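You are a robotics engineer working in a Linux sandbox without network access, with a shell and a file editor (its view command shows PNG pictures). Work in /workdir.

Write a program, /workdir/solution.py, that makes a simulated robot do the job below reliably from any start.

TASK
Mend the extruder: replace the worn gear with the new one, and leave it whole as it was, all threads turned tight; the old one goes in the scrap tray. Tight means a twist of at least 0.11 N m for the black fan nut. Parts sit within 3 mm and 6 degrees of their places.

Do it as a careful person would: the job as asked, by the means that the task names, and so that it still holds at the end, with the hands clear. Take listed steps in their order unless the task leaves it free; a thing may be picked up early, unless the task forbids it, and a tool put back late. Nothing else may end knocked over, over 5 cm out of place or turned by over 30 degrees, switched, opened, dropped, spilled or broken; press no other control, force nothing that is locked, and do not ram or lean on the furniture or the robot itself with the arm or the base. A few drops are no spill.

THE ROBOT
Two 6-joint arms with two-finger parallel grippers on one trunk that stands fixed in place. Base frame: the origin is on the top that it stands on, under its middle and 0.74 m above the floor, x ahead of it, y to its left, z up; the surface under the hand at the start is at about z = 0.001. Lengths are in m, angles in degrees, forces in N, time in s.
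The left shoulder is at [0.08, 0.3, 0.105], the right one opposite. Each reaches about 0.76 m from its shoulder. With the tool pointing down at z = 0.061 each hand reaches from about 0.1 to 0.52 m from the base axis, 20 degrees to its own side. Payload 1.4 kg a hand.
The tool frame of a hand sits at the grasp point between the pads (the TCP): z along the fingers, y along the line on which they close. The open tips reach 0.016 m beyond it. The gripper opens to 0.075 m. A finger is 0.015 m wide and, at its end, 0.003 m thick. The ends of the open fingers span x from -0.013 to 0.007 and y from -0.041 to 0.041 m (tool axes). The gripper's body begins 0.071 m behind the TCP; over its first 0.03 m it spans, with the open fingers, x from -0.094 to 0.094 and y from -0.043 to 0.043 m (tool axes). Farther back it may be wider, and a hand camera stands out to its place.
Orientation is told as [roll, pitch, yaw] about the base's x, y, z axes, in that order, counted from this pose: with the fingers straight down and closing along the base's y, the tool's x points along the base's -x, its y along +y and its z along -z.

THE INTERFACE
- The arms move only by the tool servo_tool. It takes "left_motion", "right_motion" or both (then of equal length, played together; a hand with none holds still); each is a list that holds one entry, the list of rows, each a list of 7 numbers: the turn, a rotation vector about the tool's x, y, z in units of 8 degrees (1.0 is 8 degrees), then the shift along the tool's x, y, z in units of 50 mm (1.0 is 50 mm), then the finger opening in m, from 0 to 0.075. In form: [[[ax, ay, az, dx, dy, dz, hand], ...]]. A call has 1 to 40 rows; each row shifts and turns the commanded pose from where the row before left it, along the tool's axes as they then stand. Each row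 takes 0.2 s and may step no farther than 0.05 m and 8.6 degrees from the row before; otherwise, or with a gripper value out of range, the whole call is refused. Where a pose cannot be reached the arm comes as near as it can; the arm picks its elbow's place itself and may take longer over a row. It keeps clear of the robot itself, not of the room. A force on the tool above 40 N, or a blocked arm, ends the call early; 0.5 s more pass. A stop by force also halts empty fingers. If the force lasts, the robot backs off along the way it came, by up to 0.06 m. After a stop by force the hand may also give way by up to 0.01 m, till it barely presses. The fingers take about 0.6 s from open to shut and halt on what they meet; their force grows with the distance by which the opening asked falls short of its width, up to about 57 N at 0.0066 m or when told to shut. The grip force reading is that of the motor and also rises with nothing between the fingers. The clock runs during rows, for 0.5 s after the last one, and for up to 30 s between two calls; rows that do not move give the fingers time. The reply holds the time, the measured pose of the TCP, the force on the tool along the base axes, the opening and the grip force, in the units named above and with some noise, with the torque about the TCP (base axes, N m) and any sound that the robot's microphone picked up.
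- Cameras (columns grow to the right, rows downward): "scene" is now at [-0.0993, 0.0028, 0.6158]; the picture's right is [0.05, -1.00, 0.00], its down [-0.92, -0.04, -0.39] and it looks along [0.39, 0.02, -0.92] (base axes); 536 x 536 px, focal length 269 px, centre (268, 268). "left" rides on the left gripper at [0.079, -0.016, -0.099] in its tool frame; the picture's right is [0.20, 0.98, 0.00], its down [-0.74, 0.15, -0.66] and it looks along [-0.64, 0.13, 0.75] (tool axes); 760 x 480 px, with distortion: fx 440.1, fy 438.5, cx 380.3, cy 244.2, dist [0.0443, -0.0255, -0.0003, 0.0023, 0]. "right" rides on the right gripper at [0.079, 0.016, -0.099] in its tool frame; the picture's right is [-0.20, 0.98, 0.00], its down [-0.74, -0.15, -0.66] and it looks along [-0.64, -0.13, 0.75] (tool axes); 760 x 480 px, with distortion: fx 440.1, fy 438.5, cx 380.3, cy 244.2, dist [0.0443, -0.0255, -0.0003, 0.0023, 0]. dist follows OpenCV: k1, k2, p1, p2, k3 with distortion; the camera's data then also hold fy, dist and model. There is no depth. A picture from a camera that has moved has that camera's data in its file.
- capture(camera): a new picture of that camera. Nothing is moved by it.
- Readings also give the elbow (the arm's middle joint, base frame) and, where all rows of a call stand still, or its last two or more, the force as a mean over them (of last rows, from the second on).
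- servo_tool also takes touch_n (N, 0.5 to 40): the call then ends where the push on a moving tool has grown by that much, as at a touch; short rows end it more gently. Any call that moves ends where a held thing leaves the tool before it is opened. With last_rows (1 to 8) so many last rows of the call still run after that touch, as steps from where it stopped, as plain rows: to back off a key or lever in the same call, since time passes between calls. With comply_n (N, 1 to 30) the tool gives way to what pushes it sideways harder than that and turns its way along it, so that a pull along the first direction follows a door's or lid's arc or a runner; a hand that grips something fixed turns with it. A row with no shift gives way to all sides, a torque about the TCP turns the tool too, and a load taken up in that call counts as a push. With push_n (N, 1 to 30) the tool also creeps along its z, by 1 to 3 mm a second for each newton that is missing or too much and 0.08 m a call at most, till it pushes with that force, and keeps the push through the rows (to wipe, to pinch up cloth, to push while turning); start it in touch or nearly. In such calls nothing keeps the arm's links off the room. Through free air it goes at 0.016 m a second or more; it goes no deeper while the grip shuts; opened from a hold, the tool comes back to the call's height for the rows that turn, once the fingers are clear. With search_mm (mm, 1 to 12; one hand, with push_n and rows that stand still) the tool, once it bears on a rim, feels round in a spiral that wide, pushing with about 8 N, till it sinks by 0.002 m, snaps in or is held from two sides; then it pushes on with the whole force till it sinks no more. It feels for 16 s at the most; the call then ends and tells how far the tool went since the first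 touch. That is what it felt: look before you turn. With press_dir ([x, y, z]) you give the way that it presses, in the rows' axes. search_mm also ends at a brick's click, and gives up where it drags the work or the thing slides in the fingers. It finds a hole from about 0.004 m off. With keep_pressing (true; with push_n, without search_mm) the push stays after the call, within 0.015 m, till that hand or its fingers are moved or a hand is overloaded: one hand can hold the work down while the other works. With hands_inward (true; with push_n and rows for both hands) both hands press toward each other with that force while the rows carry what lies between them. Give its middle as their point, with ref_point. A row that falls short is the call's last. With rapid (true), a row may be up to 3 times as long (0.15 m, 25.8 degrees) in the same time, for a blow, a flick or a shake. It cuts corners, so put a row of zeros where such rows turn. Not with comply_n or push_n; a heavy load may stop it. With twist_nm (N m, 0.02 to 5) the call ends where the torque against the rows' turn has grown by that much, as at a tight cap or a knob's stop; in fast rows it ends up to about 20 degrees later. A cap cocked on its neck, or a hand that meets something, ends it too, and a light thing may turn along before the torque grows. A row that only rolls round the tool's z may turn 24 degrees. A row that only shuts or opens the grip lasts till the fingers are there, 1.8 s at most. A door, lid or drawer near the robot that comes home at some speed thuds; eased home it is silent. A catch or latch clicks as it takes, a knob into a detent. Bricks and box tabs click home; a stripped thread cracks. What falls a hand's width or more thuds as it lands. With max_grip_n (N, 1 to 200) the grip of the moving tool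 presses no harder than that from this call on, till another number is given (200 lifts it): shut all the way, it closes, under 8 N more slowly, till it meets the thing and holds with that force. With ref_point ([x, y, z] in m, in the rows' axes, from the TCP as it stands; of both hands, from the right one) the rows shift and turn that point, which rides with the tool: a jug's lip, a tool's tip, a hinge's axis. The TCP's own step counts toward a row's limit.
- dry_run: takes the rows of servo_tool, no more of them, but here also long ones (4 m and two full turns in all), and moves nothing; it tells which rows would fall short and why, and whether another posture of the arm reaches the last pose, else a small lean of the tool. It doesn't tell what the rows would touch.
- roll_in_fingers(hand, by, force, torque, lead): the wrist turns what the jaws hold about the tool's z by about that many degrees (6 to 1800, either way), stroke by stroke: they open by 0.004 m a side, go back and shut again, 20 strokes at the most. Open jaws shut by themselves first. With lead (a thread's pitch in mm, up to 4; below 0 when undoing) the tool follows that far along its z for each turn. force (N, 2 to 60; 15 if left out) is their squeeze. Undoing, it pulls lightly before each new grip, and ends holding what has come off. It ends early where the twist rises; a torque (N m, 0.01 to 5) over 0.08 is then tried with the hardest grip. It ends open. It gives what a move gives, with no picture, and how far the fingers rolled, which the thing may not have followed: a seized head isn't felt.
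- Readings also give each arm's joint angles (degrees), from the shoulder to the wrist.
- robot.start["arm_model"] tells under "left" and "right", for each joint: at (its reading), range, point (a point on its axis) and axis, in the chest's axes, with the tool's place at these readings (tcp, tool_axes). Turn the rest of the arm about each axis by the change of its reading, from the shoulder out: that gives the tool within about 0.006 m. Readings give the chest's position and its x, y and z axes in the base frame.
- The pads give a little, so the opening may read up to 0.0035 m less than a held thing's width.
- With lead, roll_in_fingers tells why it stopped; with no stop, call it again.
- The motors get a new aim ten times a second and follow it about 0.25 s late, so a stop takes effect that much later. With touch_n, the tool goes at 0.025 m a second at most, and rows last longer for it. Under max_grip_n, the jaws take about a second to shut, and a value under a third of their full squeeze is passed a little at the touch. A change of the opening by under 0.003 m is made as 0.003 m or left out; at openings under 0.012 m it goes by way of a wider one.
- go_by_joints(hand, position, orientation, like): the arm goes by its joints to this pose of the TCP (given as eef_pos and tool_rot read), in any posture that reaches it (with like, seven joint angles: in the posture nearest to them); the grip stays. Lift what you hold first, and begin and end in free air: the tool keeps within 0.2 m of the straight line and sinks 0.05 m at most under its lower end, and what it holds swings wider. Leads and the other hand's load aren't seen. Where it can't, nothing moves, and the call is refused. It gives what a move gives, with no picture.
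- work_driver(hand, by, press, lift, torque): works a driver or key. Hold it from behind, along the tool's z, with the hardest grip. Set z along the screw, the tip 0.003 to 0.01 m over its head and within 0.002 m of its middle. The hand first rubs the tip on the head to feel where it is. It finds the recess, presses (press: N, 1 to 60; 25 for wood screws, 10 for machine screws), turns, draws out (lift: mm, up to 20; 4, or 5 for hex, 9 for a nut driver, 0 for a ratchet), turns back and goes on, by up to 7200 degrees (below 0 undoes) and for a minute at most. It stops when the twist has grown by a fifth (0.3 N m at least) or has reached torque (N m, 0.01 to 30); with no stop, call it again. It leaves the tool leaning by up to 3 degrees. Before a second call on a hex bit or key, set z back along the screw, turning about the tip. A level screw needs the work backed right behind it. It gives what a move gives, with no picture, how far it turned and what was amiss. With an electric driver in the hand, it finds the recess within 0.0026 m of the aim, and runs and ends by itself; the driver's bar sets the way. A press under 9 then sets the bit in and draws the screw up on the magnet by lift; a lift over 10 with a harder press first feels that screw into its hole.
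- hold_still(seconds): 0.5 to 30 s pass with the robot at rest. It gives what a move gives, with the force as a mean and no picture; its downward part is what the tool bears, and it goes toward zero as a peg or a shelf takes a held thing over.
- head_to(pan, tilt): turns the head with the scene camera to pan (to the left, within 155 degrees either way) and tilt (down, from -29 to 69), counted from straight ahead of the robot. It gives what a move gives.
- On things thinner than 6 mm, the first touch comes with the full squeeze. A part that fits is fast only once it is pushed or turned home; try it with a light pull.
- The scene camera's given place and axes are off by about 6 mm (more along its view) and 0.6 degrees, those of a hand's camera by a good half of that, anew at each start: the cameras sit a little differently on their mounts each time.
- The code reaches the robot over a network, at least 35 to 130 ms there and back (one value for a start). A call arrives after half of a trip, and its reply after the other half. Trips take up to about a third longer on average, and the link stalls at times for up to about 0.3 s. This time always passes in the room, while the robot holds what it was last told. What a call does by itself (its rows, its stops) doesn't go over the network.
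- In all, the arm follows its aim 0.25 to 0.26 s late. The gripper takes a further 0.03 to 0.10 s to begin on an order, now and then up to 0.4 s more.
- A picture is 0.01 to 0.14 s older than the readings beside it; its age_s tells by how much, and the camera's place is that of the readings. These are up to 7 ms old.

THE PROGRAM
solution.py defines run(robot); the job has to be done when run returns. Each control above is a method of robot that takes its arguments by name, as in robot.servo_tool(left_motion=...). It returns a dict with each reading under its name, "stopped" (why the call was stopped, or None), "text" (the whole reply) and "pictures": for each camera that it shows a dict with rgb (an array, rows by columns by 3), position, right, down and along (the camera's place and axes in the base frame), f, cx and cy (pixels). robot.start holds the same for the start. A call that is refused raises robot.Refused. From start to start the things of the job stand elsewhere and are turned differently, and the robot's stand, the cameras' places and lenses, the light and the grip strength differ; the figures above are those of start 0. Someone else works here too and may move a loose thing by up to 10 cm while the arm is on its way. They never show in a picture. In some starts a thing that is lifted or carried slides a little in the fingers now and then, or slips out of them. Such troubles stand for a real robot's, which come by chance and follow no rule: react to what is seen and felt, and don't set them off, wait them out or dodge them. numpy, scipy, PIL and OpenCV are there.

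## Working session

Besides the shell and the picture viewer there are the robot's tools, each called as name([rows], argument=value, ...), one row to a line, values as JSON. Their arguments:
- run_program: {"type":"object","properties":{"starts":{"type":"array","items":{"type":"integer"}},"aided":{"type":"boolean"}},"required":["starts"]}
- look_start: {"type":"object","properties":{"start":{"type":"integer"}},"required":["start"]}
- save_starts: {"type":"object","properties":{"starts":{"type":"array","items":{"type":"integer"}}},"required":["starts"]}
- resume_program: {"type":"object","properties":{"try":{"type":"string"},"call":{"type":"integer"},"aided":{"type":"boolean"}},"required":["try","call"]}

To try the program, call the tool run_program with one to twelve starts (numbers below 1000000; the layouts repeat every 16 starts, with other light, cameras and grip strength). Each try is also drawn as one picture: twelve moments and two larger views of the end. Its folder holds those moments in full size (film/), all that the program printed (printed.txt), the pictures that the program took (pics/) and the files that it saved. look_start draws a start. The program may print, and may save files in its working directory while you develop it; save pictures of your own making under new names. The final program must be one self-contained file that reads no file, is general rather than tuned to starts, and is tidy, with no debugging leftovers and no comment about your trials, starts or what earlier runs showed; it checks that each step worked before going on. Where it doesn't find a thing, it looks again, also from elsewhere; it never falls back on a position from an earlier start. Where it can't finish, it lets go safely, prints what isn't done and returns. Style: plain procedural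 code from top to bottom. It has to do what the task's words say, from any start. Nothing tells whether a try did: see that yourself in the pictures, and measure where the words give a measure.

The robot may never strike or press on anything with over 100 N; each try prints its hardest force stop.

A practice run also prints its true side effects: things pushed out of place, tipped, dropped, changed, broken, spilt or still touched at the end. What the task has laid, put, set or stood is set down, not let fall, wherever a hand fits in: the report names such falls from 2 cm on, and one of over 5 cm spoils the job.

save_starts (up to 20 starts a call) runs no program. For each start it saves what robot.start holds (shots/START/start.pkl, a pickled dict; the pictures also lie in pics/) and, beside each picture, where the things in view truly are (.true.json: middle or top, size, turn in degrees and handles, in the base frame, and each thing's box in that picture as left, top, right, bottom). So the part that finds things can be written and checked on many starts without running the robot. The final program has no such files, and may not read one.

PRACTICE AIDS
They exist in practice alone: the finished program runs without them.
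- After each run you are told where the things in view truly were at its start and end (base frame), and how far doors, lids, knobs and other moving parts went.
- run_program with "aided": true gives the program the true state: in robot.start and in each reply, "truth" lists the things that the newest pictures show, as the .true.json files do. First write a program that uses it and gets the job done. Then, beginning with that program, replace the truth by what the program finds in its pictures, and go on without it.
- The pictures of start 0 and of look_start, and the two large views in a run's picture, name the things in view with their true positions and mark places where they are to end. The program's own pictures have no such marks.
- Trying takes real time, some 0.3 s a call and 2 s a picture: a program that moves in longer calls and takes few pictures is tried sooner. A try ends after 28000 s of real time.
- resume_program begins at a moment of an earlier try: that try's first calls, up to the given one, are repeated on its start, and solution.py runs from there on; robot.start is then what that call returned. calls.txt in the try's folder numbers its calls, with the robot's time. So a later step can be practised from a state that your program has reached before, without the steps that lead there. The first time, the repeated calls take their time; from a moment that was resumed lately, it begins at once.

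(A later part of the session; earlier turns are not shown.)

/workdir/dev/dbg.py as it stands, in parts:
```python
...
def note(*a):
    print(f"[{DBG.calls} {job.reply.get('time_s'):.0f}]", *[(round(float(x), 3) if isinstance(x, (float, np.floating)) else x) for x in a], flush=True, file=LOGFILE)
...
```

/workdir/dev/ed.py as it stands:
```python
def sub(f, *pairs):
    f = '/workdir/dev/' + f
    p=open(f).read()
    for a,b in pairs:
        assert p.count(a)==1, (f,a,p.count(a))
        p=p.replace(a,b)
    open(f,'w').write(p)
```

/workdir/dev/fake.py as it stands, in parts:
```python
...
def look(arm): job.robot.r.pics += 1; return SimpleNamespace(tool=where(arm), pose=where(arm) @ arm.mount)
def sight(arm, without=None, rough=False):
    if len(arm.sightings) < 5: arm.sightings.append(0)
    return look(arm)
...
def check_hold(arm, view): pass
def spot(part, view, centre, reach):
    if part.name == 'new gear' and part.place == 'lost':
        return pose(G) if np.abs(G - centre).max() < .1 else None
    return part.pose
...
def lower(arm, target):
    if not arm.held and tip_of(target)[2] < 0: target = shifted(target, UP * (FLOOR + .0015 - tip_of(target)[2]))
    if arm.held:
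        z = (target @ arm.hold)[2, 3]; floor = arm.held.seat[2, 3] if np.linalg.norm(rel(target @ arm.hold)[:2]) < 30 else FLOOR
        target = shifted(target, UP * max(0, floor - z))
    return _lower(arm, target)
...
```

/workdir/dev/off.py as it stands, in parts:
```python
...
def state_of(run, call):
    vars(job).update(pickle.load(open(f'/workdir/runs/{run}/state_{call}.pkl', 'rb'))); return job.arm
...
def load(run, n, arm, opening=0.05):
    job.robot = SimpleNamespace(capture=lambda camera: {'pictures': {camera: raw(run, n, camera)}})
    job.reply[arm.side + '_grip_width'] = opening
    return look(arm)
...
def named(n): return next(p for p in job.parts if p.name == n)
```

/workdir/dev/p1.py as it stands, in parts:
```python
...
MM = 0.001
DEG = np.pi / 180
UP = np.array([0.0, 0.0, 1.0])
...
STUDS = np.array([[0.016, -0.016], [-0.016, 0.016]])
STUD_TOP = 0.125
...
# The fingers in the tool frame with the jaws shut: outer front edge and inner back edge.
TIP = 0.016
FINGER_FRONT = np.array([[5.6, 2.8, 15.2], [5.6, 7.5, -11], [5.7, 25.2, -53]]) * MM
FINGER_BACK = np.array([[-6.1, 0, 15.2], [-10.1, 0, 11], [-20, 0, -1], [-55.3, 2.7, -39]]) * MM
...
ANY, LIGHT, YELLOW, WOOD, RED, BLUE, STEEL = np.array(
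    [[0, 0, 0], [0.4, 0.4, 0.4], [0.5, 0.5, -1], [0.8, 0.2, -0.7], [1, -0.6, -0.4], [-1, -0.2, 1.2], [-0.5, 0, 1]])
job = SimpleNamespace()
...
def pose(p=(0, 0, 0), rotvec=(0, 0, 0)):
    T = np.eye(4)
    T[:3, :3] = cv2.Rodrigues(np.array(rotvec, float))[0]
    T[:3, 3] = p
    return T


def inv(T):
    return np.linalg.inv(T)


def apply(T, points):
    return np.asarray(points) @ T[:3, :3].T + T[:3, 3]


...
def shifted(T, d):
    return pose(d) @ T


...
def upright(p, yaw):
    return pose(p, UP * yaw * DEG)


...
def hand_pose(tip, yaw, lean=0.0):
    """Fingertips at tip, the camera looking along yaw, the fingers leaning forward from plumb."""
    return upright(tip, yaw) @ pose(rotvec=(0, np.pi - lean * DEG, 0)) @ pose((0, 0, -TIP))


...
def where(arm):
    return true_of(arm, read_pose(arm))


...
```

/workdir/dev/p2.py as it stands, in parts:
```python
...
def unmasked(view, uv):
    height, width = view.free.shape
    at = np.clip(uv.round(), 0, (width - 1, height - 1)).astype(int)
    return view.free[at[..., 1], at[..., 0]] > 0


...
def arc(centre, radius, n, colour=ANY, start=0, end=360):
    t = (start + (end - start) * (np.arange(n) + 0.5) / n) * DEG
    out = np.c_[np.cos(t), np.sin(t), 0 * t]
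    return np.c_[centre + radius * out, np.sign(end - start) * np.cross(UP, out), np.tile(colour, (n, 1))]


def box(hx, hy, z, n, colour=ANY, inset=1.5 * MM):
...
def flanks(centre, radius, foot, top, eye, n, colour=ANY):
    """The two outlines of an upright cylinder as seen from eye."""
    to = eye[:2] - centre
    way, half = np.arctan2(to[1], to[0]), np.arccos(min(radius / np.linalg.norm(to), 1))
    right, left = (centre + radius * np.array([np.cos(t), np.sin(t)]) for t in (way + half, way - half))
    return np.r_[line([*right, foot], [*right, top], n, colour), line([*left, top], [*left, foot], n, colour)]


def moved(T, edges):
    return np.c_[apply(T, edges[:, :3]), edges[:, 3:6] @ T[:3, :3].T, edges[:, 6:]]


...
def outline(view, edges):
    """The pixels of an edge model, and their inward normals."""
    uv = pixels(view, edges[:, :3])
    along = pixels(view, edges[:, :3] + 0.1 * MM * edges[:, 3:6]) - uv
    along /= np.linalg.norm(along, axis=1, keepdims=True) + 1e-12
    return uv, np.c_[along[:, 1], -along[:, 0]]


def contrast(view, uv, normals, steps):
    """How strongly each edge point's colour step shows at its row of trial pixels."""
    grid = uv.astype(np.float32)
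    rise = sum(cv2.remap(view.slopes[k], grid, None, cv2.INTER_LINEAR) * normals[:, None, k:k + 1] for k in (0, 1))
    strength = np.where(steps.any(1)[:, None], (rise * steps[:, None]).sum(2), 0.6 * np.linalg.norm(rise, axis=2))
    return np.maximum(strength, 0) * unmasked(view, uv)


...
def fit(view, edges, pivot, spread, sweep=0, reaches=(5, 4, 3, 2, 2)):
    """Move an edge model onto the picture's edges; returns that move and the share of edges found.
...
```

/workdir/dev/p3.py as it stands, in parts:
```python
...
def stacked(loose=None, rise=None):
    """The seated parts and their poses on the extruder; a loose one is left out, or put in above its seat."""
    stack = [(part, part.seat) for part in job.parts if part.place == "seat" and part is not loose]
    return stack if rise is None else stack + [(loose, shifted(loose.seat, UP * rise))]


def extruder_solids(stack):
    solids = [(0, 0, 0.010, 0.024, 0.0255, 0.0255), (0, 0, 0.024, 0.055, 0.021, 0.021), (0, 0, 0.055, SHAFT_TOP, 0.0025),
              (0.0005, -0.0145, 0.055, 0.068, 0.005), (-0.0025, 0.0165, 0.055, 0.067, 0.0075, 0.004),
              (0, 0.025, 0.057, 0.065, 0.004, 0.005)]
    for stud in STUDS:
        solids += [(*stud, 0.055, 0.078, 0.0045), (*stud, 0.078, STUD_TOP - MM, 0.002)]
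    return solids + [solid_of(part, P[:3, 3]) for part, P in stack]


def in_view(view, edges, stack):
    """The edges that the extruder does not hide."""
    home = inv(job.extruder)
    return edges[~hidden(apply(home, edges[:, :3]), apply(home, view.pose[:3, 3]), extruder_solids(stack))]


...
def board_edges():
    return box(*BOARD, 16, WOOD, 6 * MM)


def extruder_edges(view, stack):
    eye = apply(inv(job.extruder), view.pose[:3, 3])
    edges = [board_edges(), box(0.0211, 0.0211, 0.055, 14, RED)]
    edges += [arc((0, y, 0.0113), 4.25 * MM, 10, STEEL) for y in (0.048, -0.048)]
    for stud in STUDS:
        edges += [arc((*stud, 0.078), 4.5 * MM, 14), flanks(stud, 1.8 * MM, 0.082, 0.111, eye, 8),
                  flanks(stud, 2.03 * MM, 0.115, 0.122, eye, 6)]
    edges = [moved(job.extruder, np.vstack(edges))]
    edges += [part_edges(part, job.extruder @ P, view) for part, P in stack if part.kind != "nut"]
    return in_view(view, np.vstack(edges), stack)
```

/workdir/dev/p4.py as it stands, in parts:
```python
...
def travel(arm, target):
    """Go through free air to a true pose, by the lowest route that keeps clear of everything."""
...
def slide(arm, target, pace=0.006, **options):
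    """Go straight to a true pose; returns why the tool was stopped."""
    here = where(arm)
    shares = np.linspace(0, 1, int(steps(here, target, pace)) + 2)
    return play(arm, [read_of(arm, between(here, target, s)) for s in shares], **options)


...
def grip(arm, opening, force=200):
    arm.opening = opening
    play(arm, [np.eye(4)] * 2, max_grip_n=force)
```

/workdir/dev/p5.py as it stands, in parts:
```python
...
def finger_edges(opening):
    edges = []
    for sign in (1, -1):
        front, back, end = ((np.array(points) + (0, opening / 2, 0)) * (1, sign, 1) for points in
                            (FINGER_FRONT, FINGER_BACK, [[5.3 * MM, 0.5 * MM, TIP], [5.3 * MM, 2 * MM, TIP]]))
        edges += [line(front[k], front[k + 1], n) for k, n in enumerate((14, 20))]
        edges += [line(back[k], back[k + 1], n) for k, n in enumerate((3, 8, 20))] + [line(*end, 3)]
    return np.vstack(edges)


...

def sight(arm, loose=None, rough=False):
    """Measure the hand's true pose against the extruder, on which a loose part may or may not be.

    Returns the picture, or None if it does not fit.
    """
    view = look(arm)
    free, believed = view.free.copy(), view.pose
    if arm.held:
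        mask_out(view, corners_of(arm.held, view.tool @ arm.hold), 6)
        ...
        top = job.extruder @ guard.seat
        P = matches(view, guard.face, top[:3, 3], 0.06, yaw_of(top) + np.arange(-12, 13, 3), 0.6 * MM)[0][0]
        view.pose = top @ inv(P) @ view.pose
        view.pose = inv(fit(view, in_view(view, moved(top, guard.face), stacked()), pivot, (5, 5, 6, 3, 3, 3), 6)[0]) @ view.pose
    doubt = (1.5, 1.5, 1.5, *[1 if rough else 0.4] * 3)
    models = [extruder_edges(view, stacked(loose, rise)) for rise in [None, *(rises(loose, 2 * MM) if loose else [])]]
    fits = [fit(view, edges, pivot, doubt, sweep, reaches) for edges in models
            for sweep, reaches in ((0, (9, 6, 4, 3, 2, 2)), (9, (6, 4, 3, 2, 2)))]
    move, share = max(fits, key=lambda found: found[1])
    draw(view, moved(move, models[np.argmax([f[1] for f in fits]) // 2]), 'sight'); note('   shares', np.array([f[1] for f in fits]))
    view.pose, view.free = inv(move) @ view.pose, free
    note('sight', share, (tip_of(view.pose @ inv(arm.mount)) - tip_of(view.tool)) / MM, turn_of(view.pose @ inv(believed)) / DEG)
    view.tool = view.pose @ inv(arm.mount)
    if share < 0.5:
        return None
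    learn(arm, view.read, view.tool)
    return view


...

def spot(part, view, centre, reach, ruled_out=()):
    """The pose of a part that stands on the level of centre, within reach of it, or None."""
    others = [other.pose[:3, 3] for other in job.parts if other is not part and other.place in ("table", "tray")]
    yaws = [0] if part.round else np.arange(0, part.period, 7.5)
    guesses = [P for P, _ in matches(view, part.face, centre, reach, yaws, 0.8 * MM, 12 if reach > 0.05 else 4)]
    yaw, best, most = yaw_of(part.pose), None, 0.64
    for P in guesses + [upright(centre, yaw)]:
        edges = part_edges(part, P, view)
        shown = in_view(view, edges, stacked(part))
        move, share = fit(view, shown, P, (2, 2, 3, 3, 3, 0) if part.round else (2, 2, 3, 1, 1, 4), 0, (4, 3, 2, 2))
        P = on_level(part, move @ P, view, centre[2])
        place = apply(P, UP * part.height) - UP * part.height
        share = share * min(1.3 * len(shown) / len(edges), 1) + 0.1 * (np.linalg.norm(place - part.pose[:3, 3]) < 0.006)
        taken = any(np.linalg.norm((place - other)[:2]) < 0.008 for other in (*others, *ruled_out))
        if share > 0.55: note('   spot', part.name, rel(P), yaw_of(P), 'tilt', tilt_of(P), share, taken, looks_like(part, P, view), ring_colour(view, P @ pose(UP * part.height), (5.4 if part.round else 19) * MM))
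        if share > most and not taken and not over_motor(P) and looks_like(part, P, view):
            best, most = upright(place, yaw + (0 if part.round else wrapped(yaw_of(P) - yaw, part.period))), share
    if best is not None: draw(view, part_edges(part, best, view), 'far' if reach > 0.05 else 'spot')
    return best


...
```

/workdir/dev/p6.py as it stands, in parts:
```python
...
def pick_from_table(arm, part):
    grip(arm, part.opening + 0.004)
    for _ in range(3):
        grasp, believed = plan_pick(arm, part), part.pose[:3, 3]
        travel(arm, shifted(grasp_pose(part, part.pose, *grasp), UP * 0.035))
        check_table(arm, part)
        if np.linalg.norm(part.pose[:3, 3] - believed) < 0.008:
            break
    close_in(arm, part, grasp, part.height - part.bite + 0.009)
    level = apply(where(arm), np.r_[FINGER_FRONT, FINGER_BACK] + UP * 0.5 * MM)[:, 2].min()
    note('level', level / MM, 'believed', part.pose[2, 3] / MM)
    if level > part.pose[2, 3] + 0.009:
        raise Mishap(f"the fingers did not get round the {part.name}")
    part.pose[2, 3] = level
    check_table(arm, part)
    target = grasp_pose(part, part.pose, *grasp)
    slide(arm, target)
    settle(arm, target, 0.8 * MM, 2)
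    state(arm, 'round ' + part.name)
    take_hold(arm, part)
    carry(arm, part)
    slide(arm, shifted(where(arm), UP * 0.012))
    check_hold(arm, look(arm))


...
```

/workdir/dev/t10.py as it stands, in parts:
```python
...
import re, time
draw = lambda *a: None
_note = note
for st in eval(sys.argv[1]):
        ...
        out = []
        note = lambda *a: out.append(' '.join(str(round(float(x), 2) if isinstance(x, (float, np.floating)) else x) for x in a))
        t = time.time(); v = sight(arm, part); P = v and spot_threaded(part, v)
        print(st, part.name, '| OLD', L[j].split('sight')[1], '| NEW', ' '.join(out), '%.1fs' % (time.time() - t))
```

View /workdir/pics/m.png

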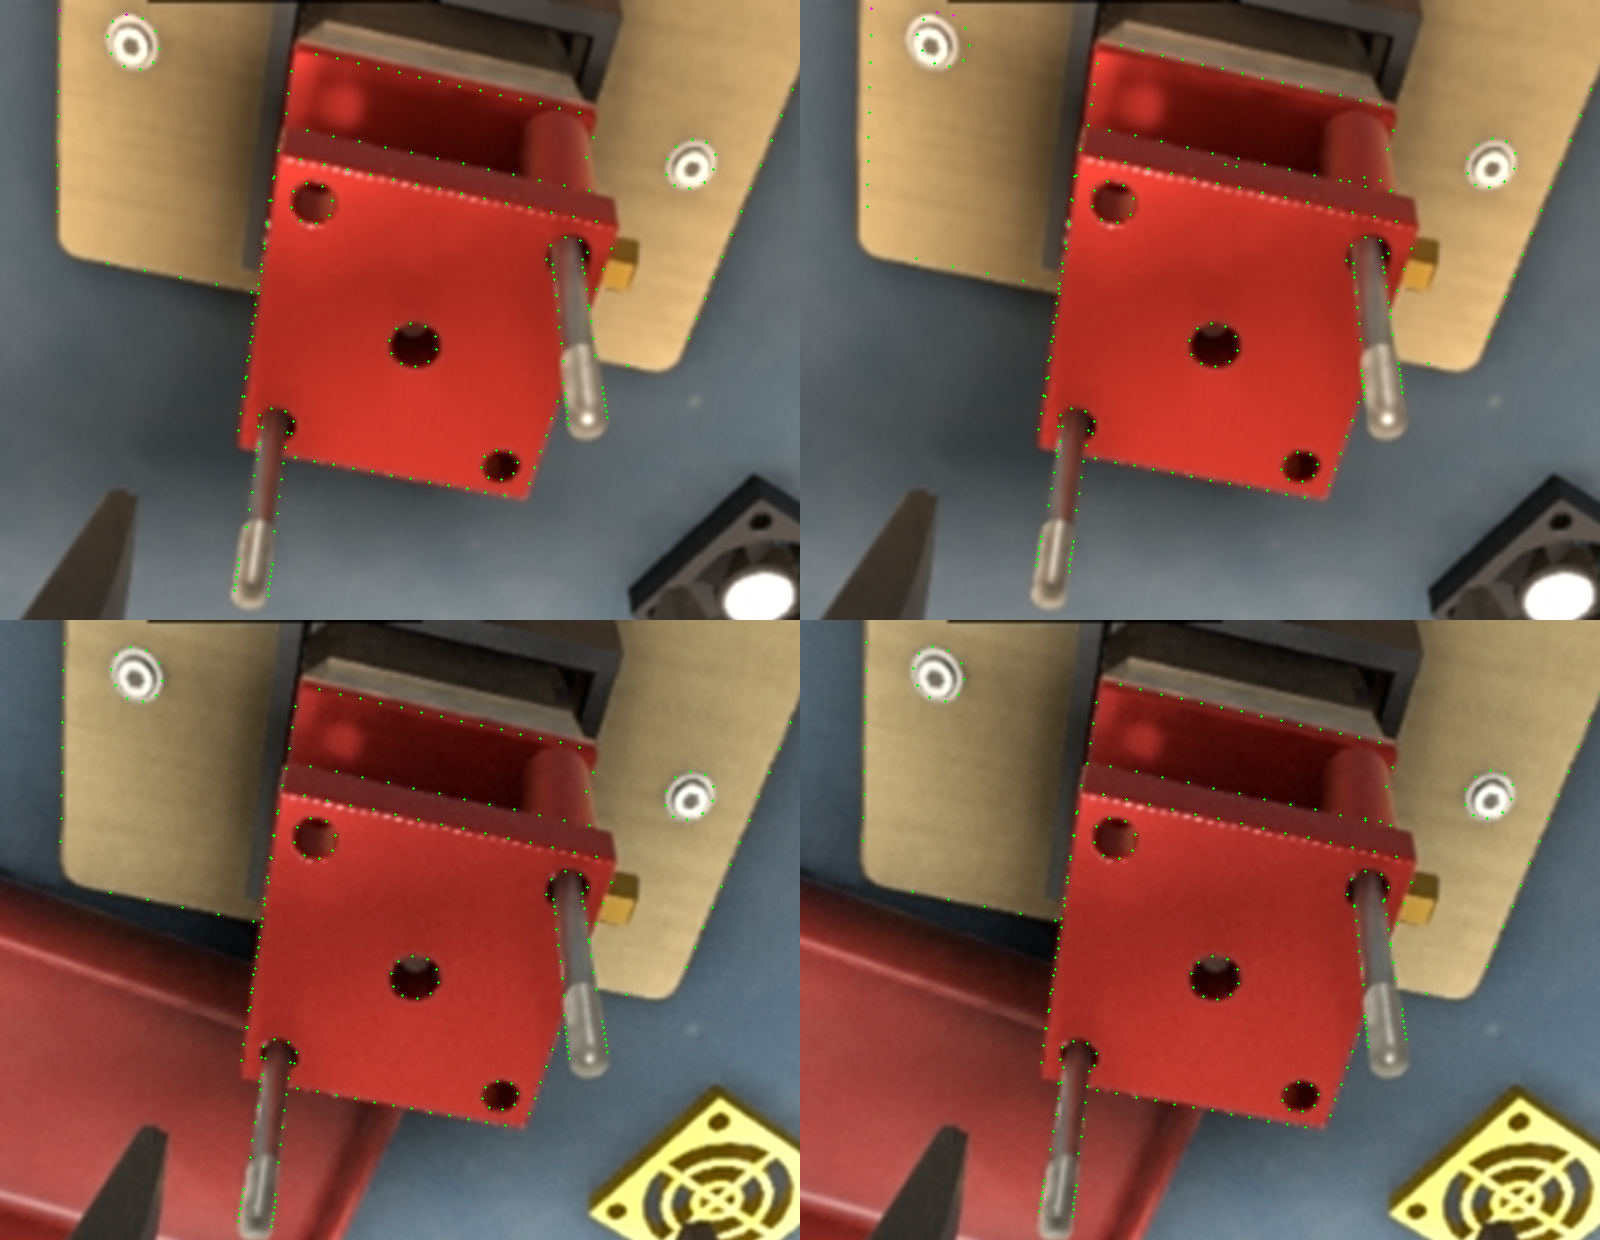

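```bash
cd /workdir/dev; cat > t12.py <<'EOF'
from off import *
order = ['near nut', 'far nut', 'fan guard', 'fan', 'heat sink', 'cover', 'bearing', 'worn gear']
V = []
for st in (16,18,19,20,21,22,24,35):
    run_ = f'012_start{st}'
    L = open(f'/workdir/runs/{run_}/printed.txt').read().split('\n')
    cps = [i for i, l in enumerate(L) if 'checkpoint' in l]
    for k in (2, 4, 5, 6, 7):
        if k >= len(cps): continue
        i = cps[k]; c = int(L[i].split()[-1])
        n = int(next(L[j] for j in range(i, len(L)) if '] sight' in L[j])[1:].split()[0])
        arm = state_of(run_, c); part = named(order[k])
        view = load(run_, n, arm, part.opening)
        e = extruder_edges(view, stacked(part, 0)); z = apply(inv(job.extruder), e[:, :3])[:, 2]
        e = e[np.abs(z - .055) > 1e-4]
        move, share = fit(view, e, job.extruder @ pose(UP * .07), (1.5, 1.5, 1.5, .4, .4, .4), 9, (6, 4, 3, 2, 2))
        view.pose = inv(job.extruder) @ inv(move) @ view.pose
        if share > .7: V.append((view, stacked(part, 0), k))
job.extruder = np.eye(4)
print(len(V))
def scan(name, f, zs):
    out = []
    for z in zs:
        sc = []
        for view, stack, k in V:
            e = in_view(view, f(z * MM, view.pose[:3, 3]), stack)
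            if len(e) < 3: continue
            uv, nr = outline(view, e); ok = unmasked(view, uv)
            if ok.sum() >= 3: sc.append(contrast(view, uv[:, None], nr, e[:, 6:])[ok].mean())
        out.append('%.1f:%.0f' % (z, np.mean(sc)) if sc else '-')
    print(name, ' '.join(out))
def near(e, eye): return e[(np.cross(e[:, 3:6], UP)[:, :2] * (eye - e[:, :3])[:, :2]).sum(1) > 0]
def far(e, eye): return e[(np.cross(e[:, 3:6], UP)[:, :2] * (eye - e[:, :3])[:, :2]).sum(1) < 0]
scan('red near', lambda z, eye: near(box(.0211, .0211, z, 14, RED), eye), np.arange(48, 58, .5))
scan('red far', lambda z, eye: far(box(.0211, .0211, z, 14, RED), eye), np.arange(48, 58, .5))
scan('any near', lambda z, eye: near(box(.0211, .0211, z, 14, ANY, 6*MM), eye), np.arange(34, 58, .5))
scan('board near', lambda z, eye: near(box(.04, .06, z, 14, WOOD, 6*MM), eye), np.arange(0, 14, .5))
scan('board far', lambda z, eye: far(box(.04, .06, z, 14, WOOD, 6*MM), eye), np.arange(6, 14, .5))
def dome(z, eye, r=2.0 * MM):
    out = []
    for s in STUDS:
        c = np.r_[s, z]; d = (c - eye) / np.linalg.norm(c - eye); x = UP - d * d[2]; x /= np.linalg.norm(x)
        T = pose(c); T[:3, :3] = np.column_stack([x, np.cross(-d, x), -d]); out.append(moved(T, arc((0, 0, 0), r, 5, ANY, -45, 45)))
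    return np.vstack(out)
scan('dome', dome, np.arange(120, 126, .25))
EOF
python3 t12.py
```

```text
Traceback (most recent call last):
  File "/workdir/dev/t12.py", line 6, in <module>
    L = open(f'/workdir/runs/{run_}/printed.txt').read().split('\n')
        ~~~~^^^^^^^^^^^^^^^^^^^^^^^^^^^^^^^^^^^^^
FileNotFoundError: [Errno 2] No such file or directory: '/workdir/runs/012_start35/printed.txt'
```

```bash
cd /workdir/dev; ls ../runs | tr '\n' ' '; sed -i 's/(16,18,19,20,21,22,24,35)/(16,18,19,20,21,22,24,40)/' t12.py; python3 t12.py
```

```text
002_start0 003_start0 004_start7 005_start7 006_start7 007_start7 008_start3 009_start6 010_start4 010_start7 011_start20 011_start25 011_start35 011_start4 011_start40 011_start7 012_start16 012_start17 012_start18 012_start19 012_start20 012_start21 012_start22 012_start23 012_start24 012_start25 012_start27 012_start29 Traceback (most recent call last):
  File "/workdir/dev/t12.py", line 6, in <module>
    L = open(f'/workdir/runs/{run_}/printed.txt').read().split('\n')
        ~~~~^^^^^^^^^^^^^^^^^^^^^^^^^^^^^^^^^^^^^
FileNotFoundError: [Errno 2] No such file or directory: '/workdir/runs/012_start40/printed.txt'
```

```bash
cd /workdir/dev; sed -i 's/(16,18,19,20,21,22,24,40)/(16,18,19,20,21,22,24)/' t12.py; python3 t12.py
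```

```text
32
red near 48.0:2 48.5:3 49.0:4 49.5:6 50.0:8 50.5:10 51.0:12 51.5:14 52.0:16 52.5:17 53.0:17 53.5:17 54.0:16 54.5:14 55.0:12 55.5:11 56.0:9 56.5:7 57.0:6 57.5:5
red far 48.0:25 48.5:26 49.0:26 49.5:26 50.0:26 50.5:26 51.0:26 51.5:25 52.0:25 52.5:22 53.0:21 53.5:21 54.0:22 54.5:22 55.0:22 55.5:22 56.0:21 56.5:19 57.0:17 57.5:15
any near 34.0:2 34.5:2 35.0:2 35.5:2 36.0:2 36.5:2 37.0:2 37.5:2 38.0:2 38.5:2 39.0:3 39.5:3 40.0:4 40.5:5 41.0:8 41.5:11 42.0:14 42.5:17 43.0:19 43.5:19 44.0:17 44.5:14 45.0:10 45.5:7 46.0:6 46.5:5 47.0:5 47.5:4 48.0:4 48.5:4 49.0:4 49.5:4 50.0:4 50.5:6 51.0:7 51.5:10 52.0:12 52.5:15 53.0:16 53.5:15 54.0:14 54.5:11 55.0:9 55.5:8 56.0:8 56.5:7 57.0:7 57.5:7
board near 0.0:13 0.5:14 1.0:14 1.5:15 2.0:15 2.5:15 3.0:16 3.5:16 4.0:16 4.5:17 5.0:17 5.5:17 6.0:17 6.5:18 7.0:18 7.5:18 8.0:18 8.5:18 9.0:18 9.5:18 10.0:19 10.5:18 11.0:18 11.5:18 12.0:18 12.5:18 13.0:18 13.5:17
board far 6.0:5 6.5:7 7.0:8 7.5:10 8.0:12 8.5:15 9.0:18 9.5:20 10.0:22 10.5:23 11.0:23 11.5:22 12.0:20 12.5:17 13.0:14 13.5:11
dome - - - - - - - - - - 122.5:13 122.8:13 123.0:10 123.2:8 123.5:6 123.8:5 124.0:4 124.2:4 124.5:4 124.8:3 125.0:3 125.2:3 125.5:3 125.8:3
```

```bash
cd /workdir/dev; cat > _e.py <<'EOF'
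from ed import sub
sub('p2.py',
('''def moved(T, edges):''','''def dome(centre, radius, eye, n):
    """The upper outline of a ball as seen from eye."""
    to = eye - centre
    T = upright(centre, np.arctan2(to[1], to[0]) / DEG) @ pose(rotvec=(0, np.arccos(to[2] / np.linalg.norm(to)), 0))
    return moved(T, arc((0, 0, 0), radius, n, ANY, 130, 230))


def moved(T, edges):'''))
sub('p3.py',
('''(*stud, 0.078, STUD_TOP - MM, 0.002)]''','''(*stud, 0.078, 0.122, 0.002)]'''),
('''    edges = [board_edges(), box(0.0211, 0.0211, 0.055, 14, RED)]
''','''    flange = box(0.0211, 0.0211, 0.055, 14, RED)
    flange[(np.cross(flange[:, 3:6], UP) * (eye - flange[:, :3])).sum(1) > 0, 2] = 0.053
    edges = [board_edges(), flange, box(0.0211, 0.0211, 0.0432, 10, ANY, 6 * MM)]
'''),
('''                  flanks(stud, 2.03 * MM, 0.115, 0.122, eye, 6)]''','''                  flanks(stud, 2.03 * MM, 0.115, 0.122, eye, 6), dome(np.r_[stud, 0.1226], 2 * MM, eye, 6)]'''))
sub('p5.py',
('''    move, share = max(fits, key=lambda found: found[1])
    draw(view, moved(move, models[np.argmax([f[1] for f in fits]) // 2]), 'sight'); note('   shares', np.array([f[1] for f in fits]))
''','''    merits = [share - 0.004 * np.sum(((move @ pivot - pivot)[:3, 3] / MM) ** 2) for move, share in fits]
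    move, share = fits[np.argmax(merits)]
    draw(view, moved(move, models[np.argmax(merits) // 2]), 'sight'); note('   shares', np.array([f[1] for f in fits]))
'''))
EOF
python3 _e.py; sed -i "s/^_note = note/job.dead_ends = []/; s/    part = named(order\[k\])/    part = named(order[k]); part.bite = part.bite/" t10.py
python3 - <<'EOF'
import re
s=open('/workdir/dev/t10.py').read()
s=s.replace("note = lambda *a: out.append","note = lambda *a: out.append").replace("        out = []\n","        out = []\n        import off\n").replace("        note = lambda","        off.note = lambda").replace("draw = lambda *a: None","import off; off.draw = lambda *a: None")
s=s.replace("print(st, part.name, '| OLD', L[j].split('sight')[1], '| NEW', ' '.join(out), '%.1fs' % (time.time() - t))","print(st, re.sub(r'\\s+', ' ', part.name + ' '.join(out).replace('threaded ' + part.name, 'thr')))")
open('/workdir/dev/t10.py','w').write(s)
EOF
python3 t10.py "[27,29,18,20]"
```

```text
27 fan guard shares [0.57 0.52 0.79 0.79 0.69 0.69] sight 0.79 [1.4 1.43 1.05] [-0.43 0.28 0.02] thr [ -0.05 0.03 107.04] 0.27 0.98
27 fan shares [0.39 0.4 0.48 0.74 0.39 0.59] sight 0.74 [3.58 0.74 2.46] [-0.05 2.56 -0.21] thr [ 0.05 -0. 97.04] 0.07 0.9
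27 heat sink shares [0.64 0.65 0.8 0.8 0.76 0.76] sight 0.8 [ 0.53 0.09 -0.47] [-0.15 0.44 -0.31] thr [-0.19 -0.03 86.21] 0.6 0.98
27 cover shares [0.45 0.45 0.89 0.89 0.83 0.83] sight 0.89 [-0.77 -0.5 0.09] [ 0.04 -0.16 0.02] thr [-0.01 -0.04 78.14] 0.46 0.97
27 bearing shares [0.83 0.83 0.78 0.78 0.62 0.74] sight 0.83 [-1.97 -0.92 -0.96] [ 0.63 -0.54 0.2 ] thr [-0.09 -0.07 68.65] 0.75 0.9
27 worn gear shares [0.85 0.85 0.82 0.82 0.75 0.75] sight 0.85 [-0.88 -0.29 1.2 ] [ 0.07 -0.06 0.01] thr [ 0.09 -0.11 56.13] 1.08 0.86
27 new gear shares [0.85 0.85 0.75 0.75 0.73 0.73 0.67 0.67] sight 0.85 [-0.98 0.54 1.74] [ 0.13 0.19 -0.08] thr [ 0.19 0.24 55.82] 0.35 0.92
27 bearing shares [0.73 0.73 0.7 0.7 0.66 0.66 0.65 0.65] sight 0.73 [0.86 0.91 0.19] [-0.1 0.02 0.35] thr [ 0.07 -0.09 68.3 ] 2.07 0.71
27 cover shares [0.54 0.54 0.82 0.82 0.68 0.68 0.59 0.56] sight 0.82 [0.91 0.81 1.05] [-0.23 0.49 -0.03] thr [-0.1 0.3 78.01] 0.1 0.95
29 fan guard shares [0.54 0.52 0.78 0.78 0.7 0.7 ] sight 0.78 [1.84 1.28 0.35] [-0.43 0.25 0.21] thr [ -0.06 0.02 107.05] 0.32 0.97
29 fan shares [0.39 0.39 0.41 0.69 0.37 0.35] sight 0.69 [3.45 0.53 2.9 ] [ 0.06 2.05 -0.4 ] thr [ 0.04 0.07 96.99] 0.21 0.85
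29 heat sink shares [0.66 0.66 0.81 0.81 0.77 0.77] sight 0.81 [ 0.24 -0.02 -0.37] [-0.11 0.26 -0.46] thr [-0.2 -0.04 86.22] 0.68 0.96
29 cover shares [0.49 0.49 0.93 0.93 0.85 0.85] sight 0.93 [-0.79 0.11 -0.04] [ 0.07 -0.26 0.04] thr [-0.01 -0.05 78.14] 0.39 0.97
29 bearing shares [0.81 0.81 0.82 0.82 0.74 0.74] sight 0.82 [-1.46 0.19 -0.46] [ 0.52 -0.44 0.46] thr [ 0.16 0.09 69.01] 1.71 0.9
29 worn gear shares [0.85 0.85 0.82 0.82 0.72 0.71] sight 0.85 [-0.41 0.03 0.98] [ 0.22 -0.06 0.07] thr [ 0.18 -0.01 54.93] 1.0 0.89
29 new gear shares [0.84 0.84 0.77 0.77 0.7 0.7 0.71 0.72] sight 0.84 [-0.19 0.46 0.87] [ 0.1 -0.06 0. ] thr [ 0.27 0.27 55.18] 0.08 0.91
29 bearing shares [0.78 0.78 0.77 0.77 0.7 0.7 0.67 0.67] sight 0.78 [-0.9 0.7 1.34] [-0.07 -0.04 0.09] thr [ 0.11 0.08 68.66] 1.13 0.8
29 cover shares [0.53 0.53 0.76 0.76 0.8 0.8 0.65 0.65] sight 0.8 [0.31 0.78 1.56] [-0.2 -0.02 -0.03] thr [-0.08 0.19 79.7 ] 0.85 0.96
18 fan guard shares [0.42 0.5 0.78 0.78 0.67 0.67] sight 0.78 [1.65 1.56 1.12] [-0.24 0.35 0.19] thr [ -0.04 0.01 107.03] 0.3 0.95
18 fan shares [0.52 0.52 0.66 0.67 0.57 0.57] sight 0.67 [-0.99 -0.91 0.85] [-0.11 0.23 -0.11] thr [ 0.09 0.21 96.92] 0.26 0.84
18 heat sink shares [0.61 0.62 0.81 0.8 0.72 0.73] sight 0.81 [-0.43 -0.14 -0.13] [ 0.11 -0.21 0.17] thr [-0.15 -0.06 86.18] 0.54 0.96
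18 cover shares [0.45 0.46 0.91 0.91 0.83 0.83] sight 0.91 [-0.41 -0.2 -0.37] [ 0.2 -0.33 -0.06] thr [ 0.02 -0.01 78.13] 0.2 0.97
18 bearing shares [0.82 0.82 0.76 0.76 0.74 0.74] sight 0.82 [-1.41 0.53 -0.21] [ 0.42 -0.59 0.22] thr [-0.02 0.02 68.48] 0.7 0.81
18 worn gear shares [0.81 0.83 0.76 0.76 0.75 0.75] sight 0.83 [-0.22 -0.51 0.92] [ 0.22 0.15 -0.08] thr [ 0.01 -0.26 55.76] 0.73 0.89
18 new gear shares [0.78 0.78 0.82 0.81 0.79 0.79 0.66 0.67] sight 0.82 [-1.65 0.01 0.33] [-0.21 -0.4 -0.2 ] thr [ 0.11 -0.18 55.23] 0.71 0.89
18 bearing shares [0.8 0.78 0.79 0.79 0.68 0.67 0.7 0.69] sight 0.8 [-0.09 1.56 0.55] [-0.17 -0.39 0.29] thr [ 0.14 0.11 68.85] 1.87 0.73
18 cover shares [0.49 0.49 0.78 0.77 0.72 0.73 0.68 0.7 ] sight 0.78 [0.18 0.11 0.37] [-0.02 -0.12 0.07] thr [-0.02 0.21 78.14] 0.3 0.92
20 fan guard shares [0.43 0.45 0.74 0.74 0.69 0.69] sight 0.74 [ 0.2 0.1 -0.37] [-0.05 0.16 0.18] thr [ -0.02 -0.02 107.01] 0.07 0.96
20 fan shares [0.35 0.35 0.65 0.65 0.62 0.62] sight 0.65 [-1.39 1.03 0.16] [-0.01 -0.13 0.2 ] thr [-0.03 -0.01 97.04] 0.21 0.88
20 heat sink shares [0.5 0.5 0.78 0.78 0.66 0.66] sight 0.78 [-0.94 1.14 0.82] [-0.53 0.18 0.04] thr [-0.04 -0.08 86.04] 0.51 0.97
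20 cover shares [0.44 0.44 0.78 0.78 0.76 0.74] sight 0.78 [-0.23 1.06 -0.47] [-0.38 -0.01 0.18] thr [-0.06 0.06 78.1 ] 0.46 0.93
20 bearing shares [0.73 0.73 0.77 0.77 0.69 0.7 ] sight 0.77 [-0.97 -1.76 1.31] [ 0.28 -1.13 0.01] thr [ 0.04 0.12 68.94] 0.65 0.82
20 worn gear shares [0.8 0.8 0.68 0.68 0.69 0.69] sight 0.8 [-0.05 0.08 1.1 ] [ 0.4 -0.09 0.07]
20 new gear shares [0.82 0.82 0.75 0.76 0.83 0.83 0.69 0.69] sight 0.83 [ 0.23 -0.44 1.37] [ 0.38 -0.12 -0.37] thr [ 0.15 -0.11 56.36] 0.74 0.98
20 bearing shares [0.74 0.73 0.79 0.79 0.69 0.69 0.67 0.67] sight 0.79 [-0.31 0.65 -0.06] [-0.15 -0.1 -0.05] thr [ 0.09 -0.06 69.5 ] 1.85 0.76
20 cover shares [0.44 0.45 0.69 0.69 0.73 0.73 0.68 0.68] sight 0.73 [ 0.49 -0.12 0.62] [-0.12 0.33 0.1 ] thr [-0.09 -0.16 79.71] 1.02 0.93
```

```bash
cd /workdir/dev; for s in 18 20 22 29; do echo == $s; grep -A1 -E "\] hold (worn gear|new gear|bearing|cover)" ../runs/012_start$s/printed.txt | grep -v '^--' | paste - - | sed -E 's/\[[0-9]+ [0-9]+\]//g; s/ +/ /g' | awk '{print}' | sed -E 's/\[[^]]*\] \[[^]]*\] at/at/' | grep -v "hold bearing" | head -9; done; grep -n -A8 "DONE bearing table" ../runs/012_start20/printed.txt | cut -c1-160
```

```text
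== 18
 hold cover 0.87 at [ -0.06 -0.37 132.3 ] tilt 0.34	 truth extruder cover [ -1. -0.5 132. ] -90.0 0
 hold cover 0.913 at [ 60.04 191.74 24.6 ] tilt 0.406	 truth extruder cover [ 60. 189.5 27. ] -99.0 0
 hold worn gear 0.978 at [ 1.3 -1.74 132.72] tilt 3.817	 truth worn gear [ 1. -1.5 131. ] -87.0 4
 hold worn gear 0.891 at [ -29.03 -185.07 29.49] tilt 0.239	 truth worn gear [ -32. -181.5 27. ] 4.0 0
 hold new gear 0.917 at [ 78.35 -25.87 15.45] tilt 0.083	 truth new gear [ 77. -25.5 14. ] -29.0 2
 hold new gear 0.938 at [ 0.33 -1.88 133.43] tilt 4.201	 truth new gear [ -0. -1.5 133. ] 30.0 5
 hold new gear 0.809 at [-0.87 1.34 88.65] tilt 0.327	 truth new gear [-0. 1.5 87. ] 30.0 1
 hold cover 0.83 at [ 55.91 185.09 12. ] tilt 0.122	 truth extruder cover [ 61. 186.5 13. ] -98.0 0
 hold cover 0.766 at [ -0.23 -0.17 133.31] tilt 0.884	 truth extruder cover [ 1. -0.5 132. ] -90.0 1
== 20
 hold cover 0.856 at [ -0.56 0.92 130.17] tilt 0.477	 truth extruder cover [ -2. -0.5 130. ] -90.0 0
 hold cover 0.719 at [-67.61 109.75 24.4 ] tilt 0.546	 truth extruder cover [-64. 107.5 22. ] -24.0 1
 hold worn gear 0.979 at [ 6.91 -101.06 14.52] tilt 0.252	 truth worn gear [ 5. -101.5 13. ] -56.0 0
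 hold worn gear 0.938 at [ 52.03 -205.35 28.35] tilt 0.223	 truth worn gear [ 47. -204.5 29. ] -51.0 1
 hold new gear 0.898 at [-63.4 -23.29 19.09] tilt 0.055	 truth new gear [-60. -21.5 14. ] -58.0 3
 hold new gear 0.92 at [-90.63 -88.08 23.85] tilt 0.265	 truth new gear [-93. -82.5 20. ] -12.0 3
 hold new gear 0.938 at [-90.78 -85.33 17.38] tilt 0.026	 truth new gear [-92. -86.5 13. ] -11.0 0
 hold new gear 0.958 at [-90.19 -89.45 22.64] tilt 0.052	 truth new gear [-92. -89.5 18. ] -12.0 0
 hold new gear 0.938 at [-90.8 -90.33 18.18] tilt 0.066	 truth new gear [-93. -91.5 14. ] -12.0 0
== 22
 hold cover 0.784 at [ 0.56 1.77 131.32] tilt 0.124	 truth extruder cover [ -1. 0.5 131. ] -90.0 0
 hold cover 0.898 at [ 17.87 -120.27 22.19] tilt 0.09	 truth extruder cover [ 14. -119.5 21. ] -113.0 0
 hold worn gear 0.957 at [ 0.4 -2.3 130.9] tilt 3.989	 truth worn gear [ -0. -0.5 131. ] -80.0 4
 hold worn gear 0.915 at [ -78.64 -190.03 28.54] tilt 0.531	 truth worn gear [ -82. -186.5 27. ] -91.0 1
 hold new gear 0.981 at [-74.92 -12.16 15.64] tilt 0.192	 truth new gear [-74. -8.5 14. ] 110.0 0
 hold new gear 0.962 at [ -0.82 -0.58 132.86] tilt 0.264	 truth new gear [ -1. -1.5 132. ] 78.0 0
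 hold new gear 0.808 at [ 0.61 -0.58 84.99] tilt 0.063	 truth new gear [-1. 1.5 87. ] 78.0 1
 hold cover 0.852 at [ 16.58 -122.8 15.67] tilt 0.209	 truth extruder cover [ 16. -120.5 12. ] -113.0 0
 hold cover 0.784 at [ 0.69 1.74 134.79] tilt 0.561	 truth extruder cover [ 2. 1.5 132. ] -90.0 1
== 29
 hold cover 0.75 at [ 0.48 -0.7 132.55] tilt 0.302	 truth extruder cover [ -0. -0.5 131. ] -90.0 0
 hold cover 0.846 at [ 59.49 182. 26.69] tilt 0.623	 truth extruder cover [ 55. 179.5 28. ] -101.0 1
 hold worn gear 0.957 at [ 1.75 -1.17 132.3 ] tilt 7.677	 truth worn gear [ -0. -0.5 132. ] -89.0 8
 hold worn gear 0.957 at [107.91 -40.02 28.95] tilt 0.345	 truth worn gear [109. -37.5 31. ] 3.0 1
 hold new gear 0.936 at [ -46.91 -152.95 13.68] tilt 0.195	 truth new gear [ -44. -151.5 11. ] 114.0 0
 hold new gear 0.979 at [ -1.23 -1.91 135.09] tilt 7.964	 truth new gear [ -1. -1.5 134. ] 72.0 8
 hold new gear 0.894 at [-0.28 1.19 87.01] tilt 0.33	 truth new gear [-0. 0.5 85. ] 72.0 0
 hold cover 0.903 at [ 53.23 173.65 13.98] tilt 0.063	 truth extruder cover [ 54. 176.5 14. ] -101.0 1
 hold cover 0.806 at [ -1.87 0.76 135.02] tilt 0.484	 truth extruder cover [ -1. 1.5 133. ] -90.0 1
301:[413 771] DONE bearing table
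302-[413 771] checkpoint 413
303-[416 777] sight 0.811 [ 0.21 -0.47  0.44] [ 0.48 -0.03  0.03]
304-[416 777]      truth worn gear [   5.  -101.5    2. ] -54.0 0
305-[418 783] sight 0.844 [ 0.45  0.39 -1.85] [-0.94  0.28  0.21]
306-[420 786] sight 0.73 [ 0.28  0.21 -0.16] [-0.32 -0.34 -0.07]
307-[422 792] sight 0.864 [-1.98  0.97  0.61] [0.68 0.17 0.45]
308-[422 792]      truth worn gear [   5.  -101.5    2. ] -54.0 0
309-the worn gear is not on the extruder; trying again
```

```bash
cd /workdir/runs; grep -h "\] level" 012_start*/printed.txt | awk '{printf "%s ", $4}'; echo; grep -h "let go at" 012_start*/printed.txt | awk '{printf "%s ", $6}'; echo; grep -h -E "round (worn gear|bearing|fan guard|fan|cover|heat sink) tip" 012_start{18,22,29,23,25}/printed.txt | sed -E 's/\[[0-9]+ [0-9]+\]//; s/ +/ /g' | cut -c1-90 | head -50; grep -h "lower" 012_start18/printed.txt | sed -n 1,200p | awk '{print $4}' | tr '\n' ' '
```

```text
4.293 2.784 12.032 16.329 12.796 15.606 14.365 14.265 12.835 15.141 12.972 14.784 12.63 13.513 4.107 3.762 3.114 4.624 1.416 3.266 8.18 8.259 7.174 6.495 6.545 4.014 7.696 4.134 2.503 3.486 4.956 4.246 4.673 1.074 3.964 5.002 2.124 
56.869 72.485 56.015 69.605 79.597 56.007 70.306 80.012 52.695 69.487 80.45 54.005 69.518 79.493 56.93 71.688 80.142 
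 round fan guard tip [ 0.39 0.46 109. ] yaw 0.8 F [-1.1 0.5 -0.9] Mz -0.01 g 0.055 0.0 
 round fan tip [ -0.16 0.04 100.09] yaw 0.6 F [ 0.7 -1.2 0. ] Mz 0.04 g 0.055 0.2 
 round heat sink tip [ 0.69 -0.36 89.35] yaw 0.5 F [-1. 1. -1.1] Mz 0.02 g 0.055 0.0 
 round cover tip [ 0.94 0.31 79.26] yaw 0.8 F [ 0.3 0.9 -1.3] Mz 0.02 g 0.055 0.0 
 round bearing tip [ 0. -0.16 71.41] yaw -49.1 F [0.4 0. 0.5] Mz 0.0 g 0.022 0.1 
 round worn gear tip [-0.54 -0.24 65.71] yaw -54.4 F [1.3 0.2 0.1] Mz 0.0 g 0.022 0.1 
 round bearing tip [-92.06 -27.44 7.23] yaw -60.1 F [-0.1 0.9 0. ] Mz -0.02 g 0.026 0.0 
 round cover tip [ 55.3 186.18 4.46] yaw -7.7 F [ 0.5 -0.4 0.8] Mz -0.01 g 0.06 0.0 
 round fan guard tip [ 1.35 -0.02 108.39] yaw 0.5 F [-1.2 0.2 -0.6] Mz 0.02 g 0.055 0.1 
 round fan tip [ 0.08 0.45 100.13] yaw 0.6 F [ 0.8 -0.4 1.1] Mz 0.01 g 0.055 0.0 
 round heat sink tip [ 0.37 -0.22 88.52] yaw 0.4 F [ 0.5 -1. -0.8] Mz 0.01 g 0.055 0.0 
 round cover tip [-0.24 -0.03 79.29] yaw 0.7 F [-0.2 0.8 -0.5] Mz -0.01 g 0.055 0.0 
 round bearing tip [-0.21 -0.31 71.4 ] yaw -49.3 F [ 0.8 -0.4 0.3] Mz 0.02 g 0.022 0.0 
 round worn gear tip [ 0.33 -0.06 65.57] yaw -54.2 F [-0.8 1.6 -0.2] Mz 0.02 g 0.022 0.0 
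 round bearing tip [-90.69 -80.85 3.84] yaw -59.0 F [ 0.4 -0.6 -0.1] Mz -0.05 g 0.026 0.0 
 round cover tip [ 17.79 -122.81 5.82] yaw -22.7 F [-0.6 2. -0.2] Mz 0.01 g 0.06 0.1 
 round fan guard tip [ 0.26 0.46 108.8 ] yaw 0.0 F [ 0.7 -0.4 0.3] Mz 0.02 g 0.055 0.1 
 round fan tip [ 0.16 -0.6 99.67] yaw 0.0 F [-1. 0.8 -0.5] Mz -0.01 g 0.055 0.1 
 round heat sink tip [ 0.41 0.07 90.58] yaw 0.2 F [ 0.8 -0.6 0.3] Mz 0.01 g 0.055 0.0 
 round cover tip [-0.16 0.06 80.15] yaw -0.0 F [ 1.2 -1.3 -0.2] Mz -0.03 g 0.055 0.0 
 round bearing tip [ 0.91 -0.57 71.78] yaw -50.4 F [-0.7 0.9 -0.7] Mz 0.03 g 0.022 0.0 
 round worn gear tip [-0.54 0.81 65.42] yaw -55.2 F [ 1. -1.7 0. ] Mz -0.03 g 0.022 0.2 
 round bearing tip [-99.63 -39.98 7.56] yaw -63.4 F [ 0.3 -0.2 -0.9] Mz -0.01 g 0.026 0.0 
 round cover tip [ 52.57 174.05 5.19] yaw -10.7 F [ 1.6 -0.4 -0.5] Mz 0.02 g 0.06 0.1 
 round fan guard tip [ -0.16 0.05 107.74] yaw 1.2 F [ 1.4 -0.9 0.6] Mz 0.02 g 0.055 0.0 
 round fan guard tip [ 0.33 0.18 108.04] yaw -0.2 F [0.7 0.2 1.3] Mz 0.02 g 0.055 0.1 
-0.5 14.0 13.9 0.4 13.1 13.1 0.6 14.1 14.1 -0.1 10.3 10.3 1.5 12.9 12.7 1.0 10.6 10.6 0.4 0.5 0.2 6.6 6.1 5.3 5.4 6.6 6.4 6.3 5.8 5.3 5.6 13.7 13.8 0.7 15.3 14.9 10.6 10.9 7.5 7.6 4.2 4.0 10.5 10.5 6.8 6.6 3.5 3.6 10.5 10.4 0.0 4.6 4.6 
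```

```bash
cd /workdir/runs; grep -B7 -A3 "\] level" 012_start17/printed.txt | sed -n 1,26p | cut -c1-170; echo; grep -B8 -A4 "\] level 8" 012_start20/printed.txt | sed -n 1,14p | cut -c1-170; grep -l "level 1[2-6]" 012*/printed.txt
```

```text
[423 765]      truth worn gear [ -97.  -172.5    6. ] -108.0 0
[423 765] DONE worn gear tray
[423 765] checkpoint 423
[426 770]    spot new gear [-126.62   20.86    1.  ] 0.0 0.689 False True [143.13  99.97  35.41]
[426 770]      truth new gear [-128.    24.5    1. ] 1.0 7
[428 774] lower 11.7 tip [-126.64   20.14    3.69] yaw -61.2 F [0.3 0.4 0.2] Mz 0.0 g 0.028 0.0 stopped in row 7 (left hand): touch
[429 775] lower 11.8 tip [-126.85   20.45    3.81] yaw -61.2 F [-0.3  1.1  0.1] Mz 0.0 g 0.028 0.2 stopped in row 2 (left hand): touch
[429 775] level 4.107 believed 1.0
[430 775]      truth new gear [-128.    24.5    1. ] 1.0 7
the new gear is not where it was; trying again
[430 775] MISHAP the new gear is not where it was
[435 782]    spot new gear [-127.04   22.54    1.  ] 0.0 0.77 False True [171.37 119.98  43.77]
[435 782]    spot new gear [-29.78   5.04   1.  ] 0.0 0.517 False True [200.2  165.26 109.19]
[435 782]      truth new gear [-128.    24.5    1. ] 1.0 7
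[438 786]    spot new gear [-127.6    20.31    1.  ] 0.0 0.662 False True [143.54 100.38  35.49]
[438 786]      truth new gear [-128.    24.5    1. ] 1.0 7
[440 790] lower 11.5 tip [-128.08   20.98    3.48] yaw -61.2 F [ 0.2  1.6 -0.2] Mz 0.01 g 0.028 0.0 stopped in row 7 (left hand): touch
[441 791] lower 11.5 tip [-128.18   20.98    3.48] yaw -61.2 F [ 0.6 -0.9  0.6] Mz -0.03 g 0.028 0.0 stopped in row 2 (left hand): touch
[441 791] level 3.762 believed 1.0
[442 791]    spot new gear [-129.05   21.31    3.76] 0.0 0.514 False True [78.59 54.19 16.25]
[442 791]      truth new gear [-128.    24.5    1. ] 1.0 7
the new gear is not where it was; trying again

[459 842]    spot worn gear [  51.95 -206.98    6.24] 0.0 0.932 False True [85.87 72.5  46.41]
[459 842]      truth worn gear [  47.  -205.5    6. ] -52.0 0
[459 842] DONE worn gear tray
[459 842] checkpoint 459
[462 852]    spot new gear [-56.57 -21.22   1.  ] 0.0 0.946 False True [130.28  99.18  50.7 ]
[462 852]      truth new gear [-66.  -22.5   2. ] -92.0 0
[466 858] lower 15.2 tip [-54.83 -22.04  11.81] yaw 4.5 F [ 0.  -0.5  0.6] Mz -0.03 g 0.027 0.1 stopped in row 6 (right hand): touch
[467 859] lower 15.0 tip [-54.3  -22.44  11.57] yaw 4.9 F [0.  1.4 1. ] Mz 0.02 g 0.027 0.0 stopped in row 2 (right hand): touch
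[467 859] level 8.18 believed 1.0
[468 859]    spot new gear [-75.3  -20.12   8.18] 0.0 0.544 False True [109.59  90.97  63.01]
[468 859]      truth new gear [-66.  -22.5   2. ] -92.0 0
the new gear is not where it was; trying again
[468 859] MISHAP the new gear is not where it was
--
012_start16/printed.txt
```

```bash
cd /workdir/dev; cat > _e.py <<'EOF'
from ed import sub
sub('p1.py', ('''TIP = 0.016
''', '''TIP = 0.017
'''))
sub('p5.py', ('''[[5.3 * MM, 0.5 * MM, TIP], [5.3 * MM, 2 * MM, TIP]]''', '''np.array([[5.3, 0.5, 16], [5.3, 2, 16]]) * MM'''))
sub('p6.py', ('''FINGER_BACK] + UP * 0.5 * MM)''', '''FINGER_BACK] + UP * 1.7 * MM)'''))
EOF
python3 _e.py
cat > e11.py <<'EOF'
_pick = pick_from_extruder
def pick_from_extruder(arm, part):
    if part.kind == 'guard' and not hasattr(job, 'gauged'):
        job.gauged = 1
        grip(arm, 0.014)
        top = job.extruder @ part.seat @ hand_pose(UP * part.height, *part.grasp)
        travel(arm, shifted(top, UP * 0.02)); sight(arm)
        slide(arm, shifted(top, UP * 0.005)); sight(arm)
        lower(arm, shifted(top, UP * -0.006))
        low = lambda T: apply(T, [(0.0056, 0, 0.016), (-0.0061, 0, 0.016)])[:, 2].min() / MM - 113
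        a = low(where(arm)); v = sight(arm)
        note('GAUGE before', a, 'seen', v and low(v.tool), 'lean', part.grasp[1])
        slide(arm, shifted(top, UP * 0.02))
    _pick(arm, part)
EOF
python3 - <<'EOF'
s=open('/workdir/dev/fake.py').read()
s=s.replace("def sight(arm, without=None, rough=False)","def sight(arm, loose=None, rough=False)").replace("def spot(part, view, centre, reach)","def spot(part, view, centre, reach, ruled_out=())")
open('/workdir/dev/fake.py','w').write(s)
EOF
(python3 fake.py "range(0,8)" > /tmp/f1.txt 2>&1 &  python3 fake.py "range(8,16)" > /tmp/f2.txt 2>&1; wait); cat /tmp/f1.txt /tmp/f2.txt | grep -v "^   " | cut -c1-200
```

```text
Stopped: the bearing could not be brought to the table. Not done: bearing to table, worn gear to tray, new gear to seat, bearing to seat, cover to seat, heat sink to seat, fan to seat, fan guard to se
0
The extruder is mended.
1
The extruder is mended.
2
The extruder is mended.
3
The extruder is mended.
4
The extruder is mended.
5
The extruder is mended.
6
The extruder is mended.
7
The extruder is mended.
8
The extruder is mended.
9
The extruder is mended.
10
The extruder is mended.
11
The extruder is mended.
12
The extruder is mended.
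13
The extruder is mended.
14
The extruder is mended.
15
```

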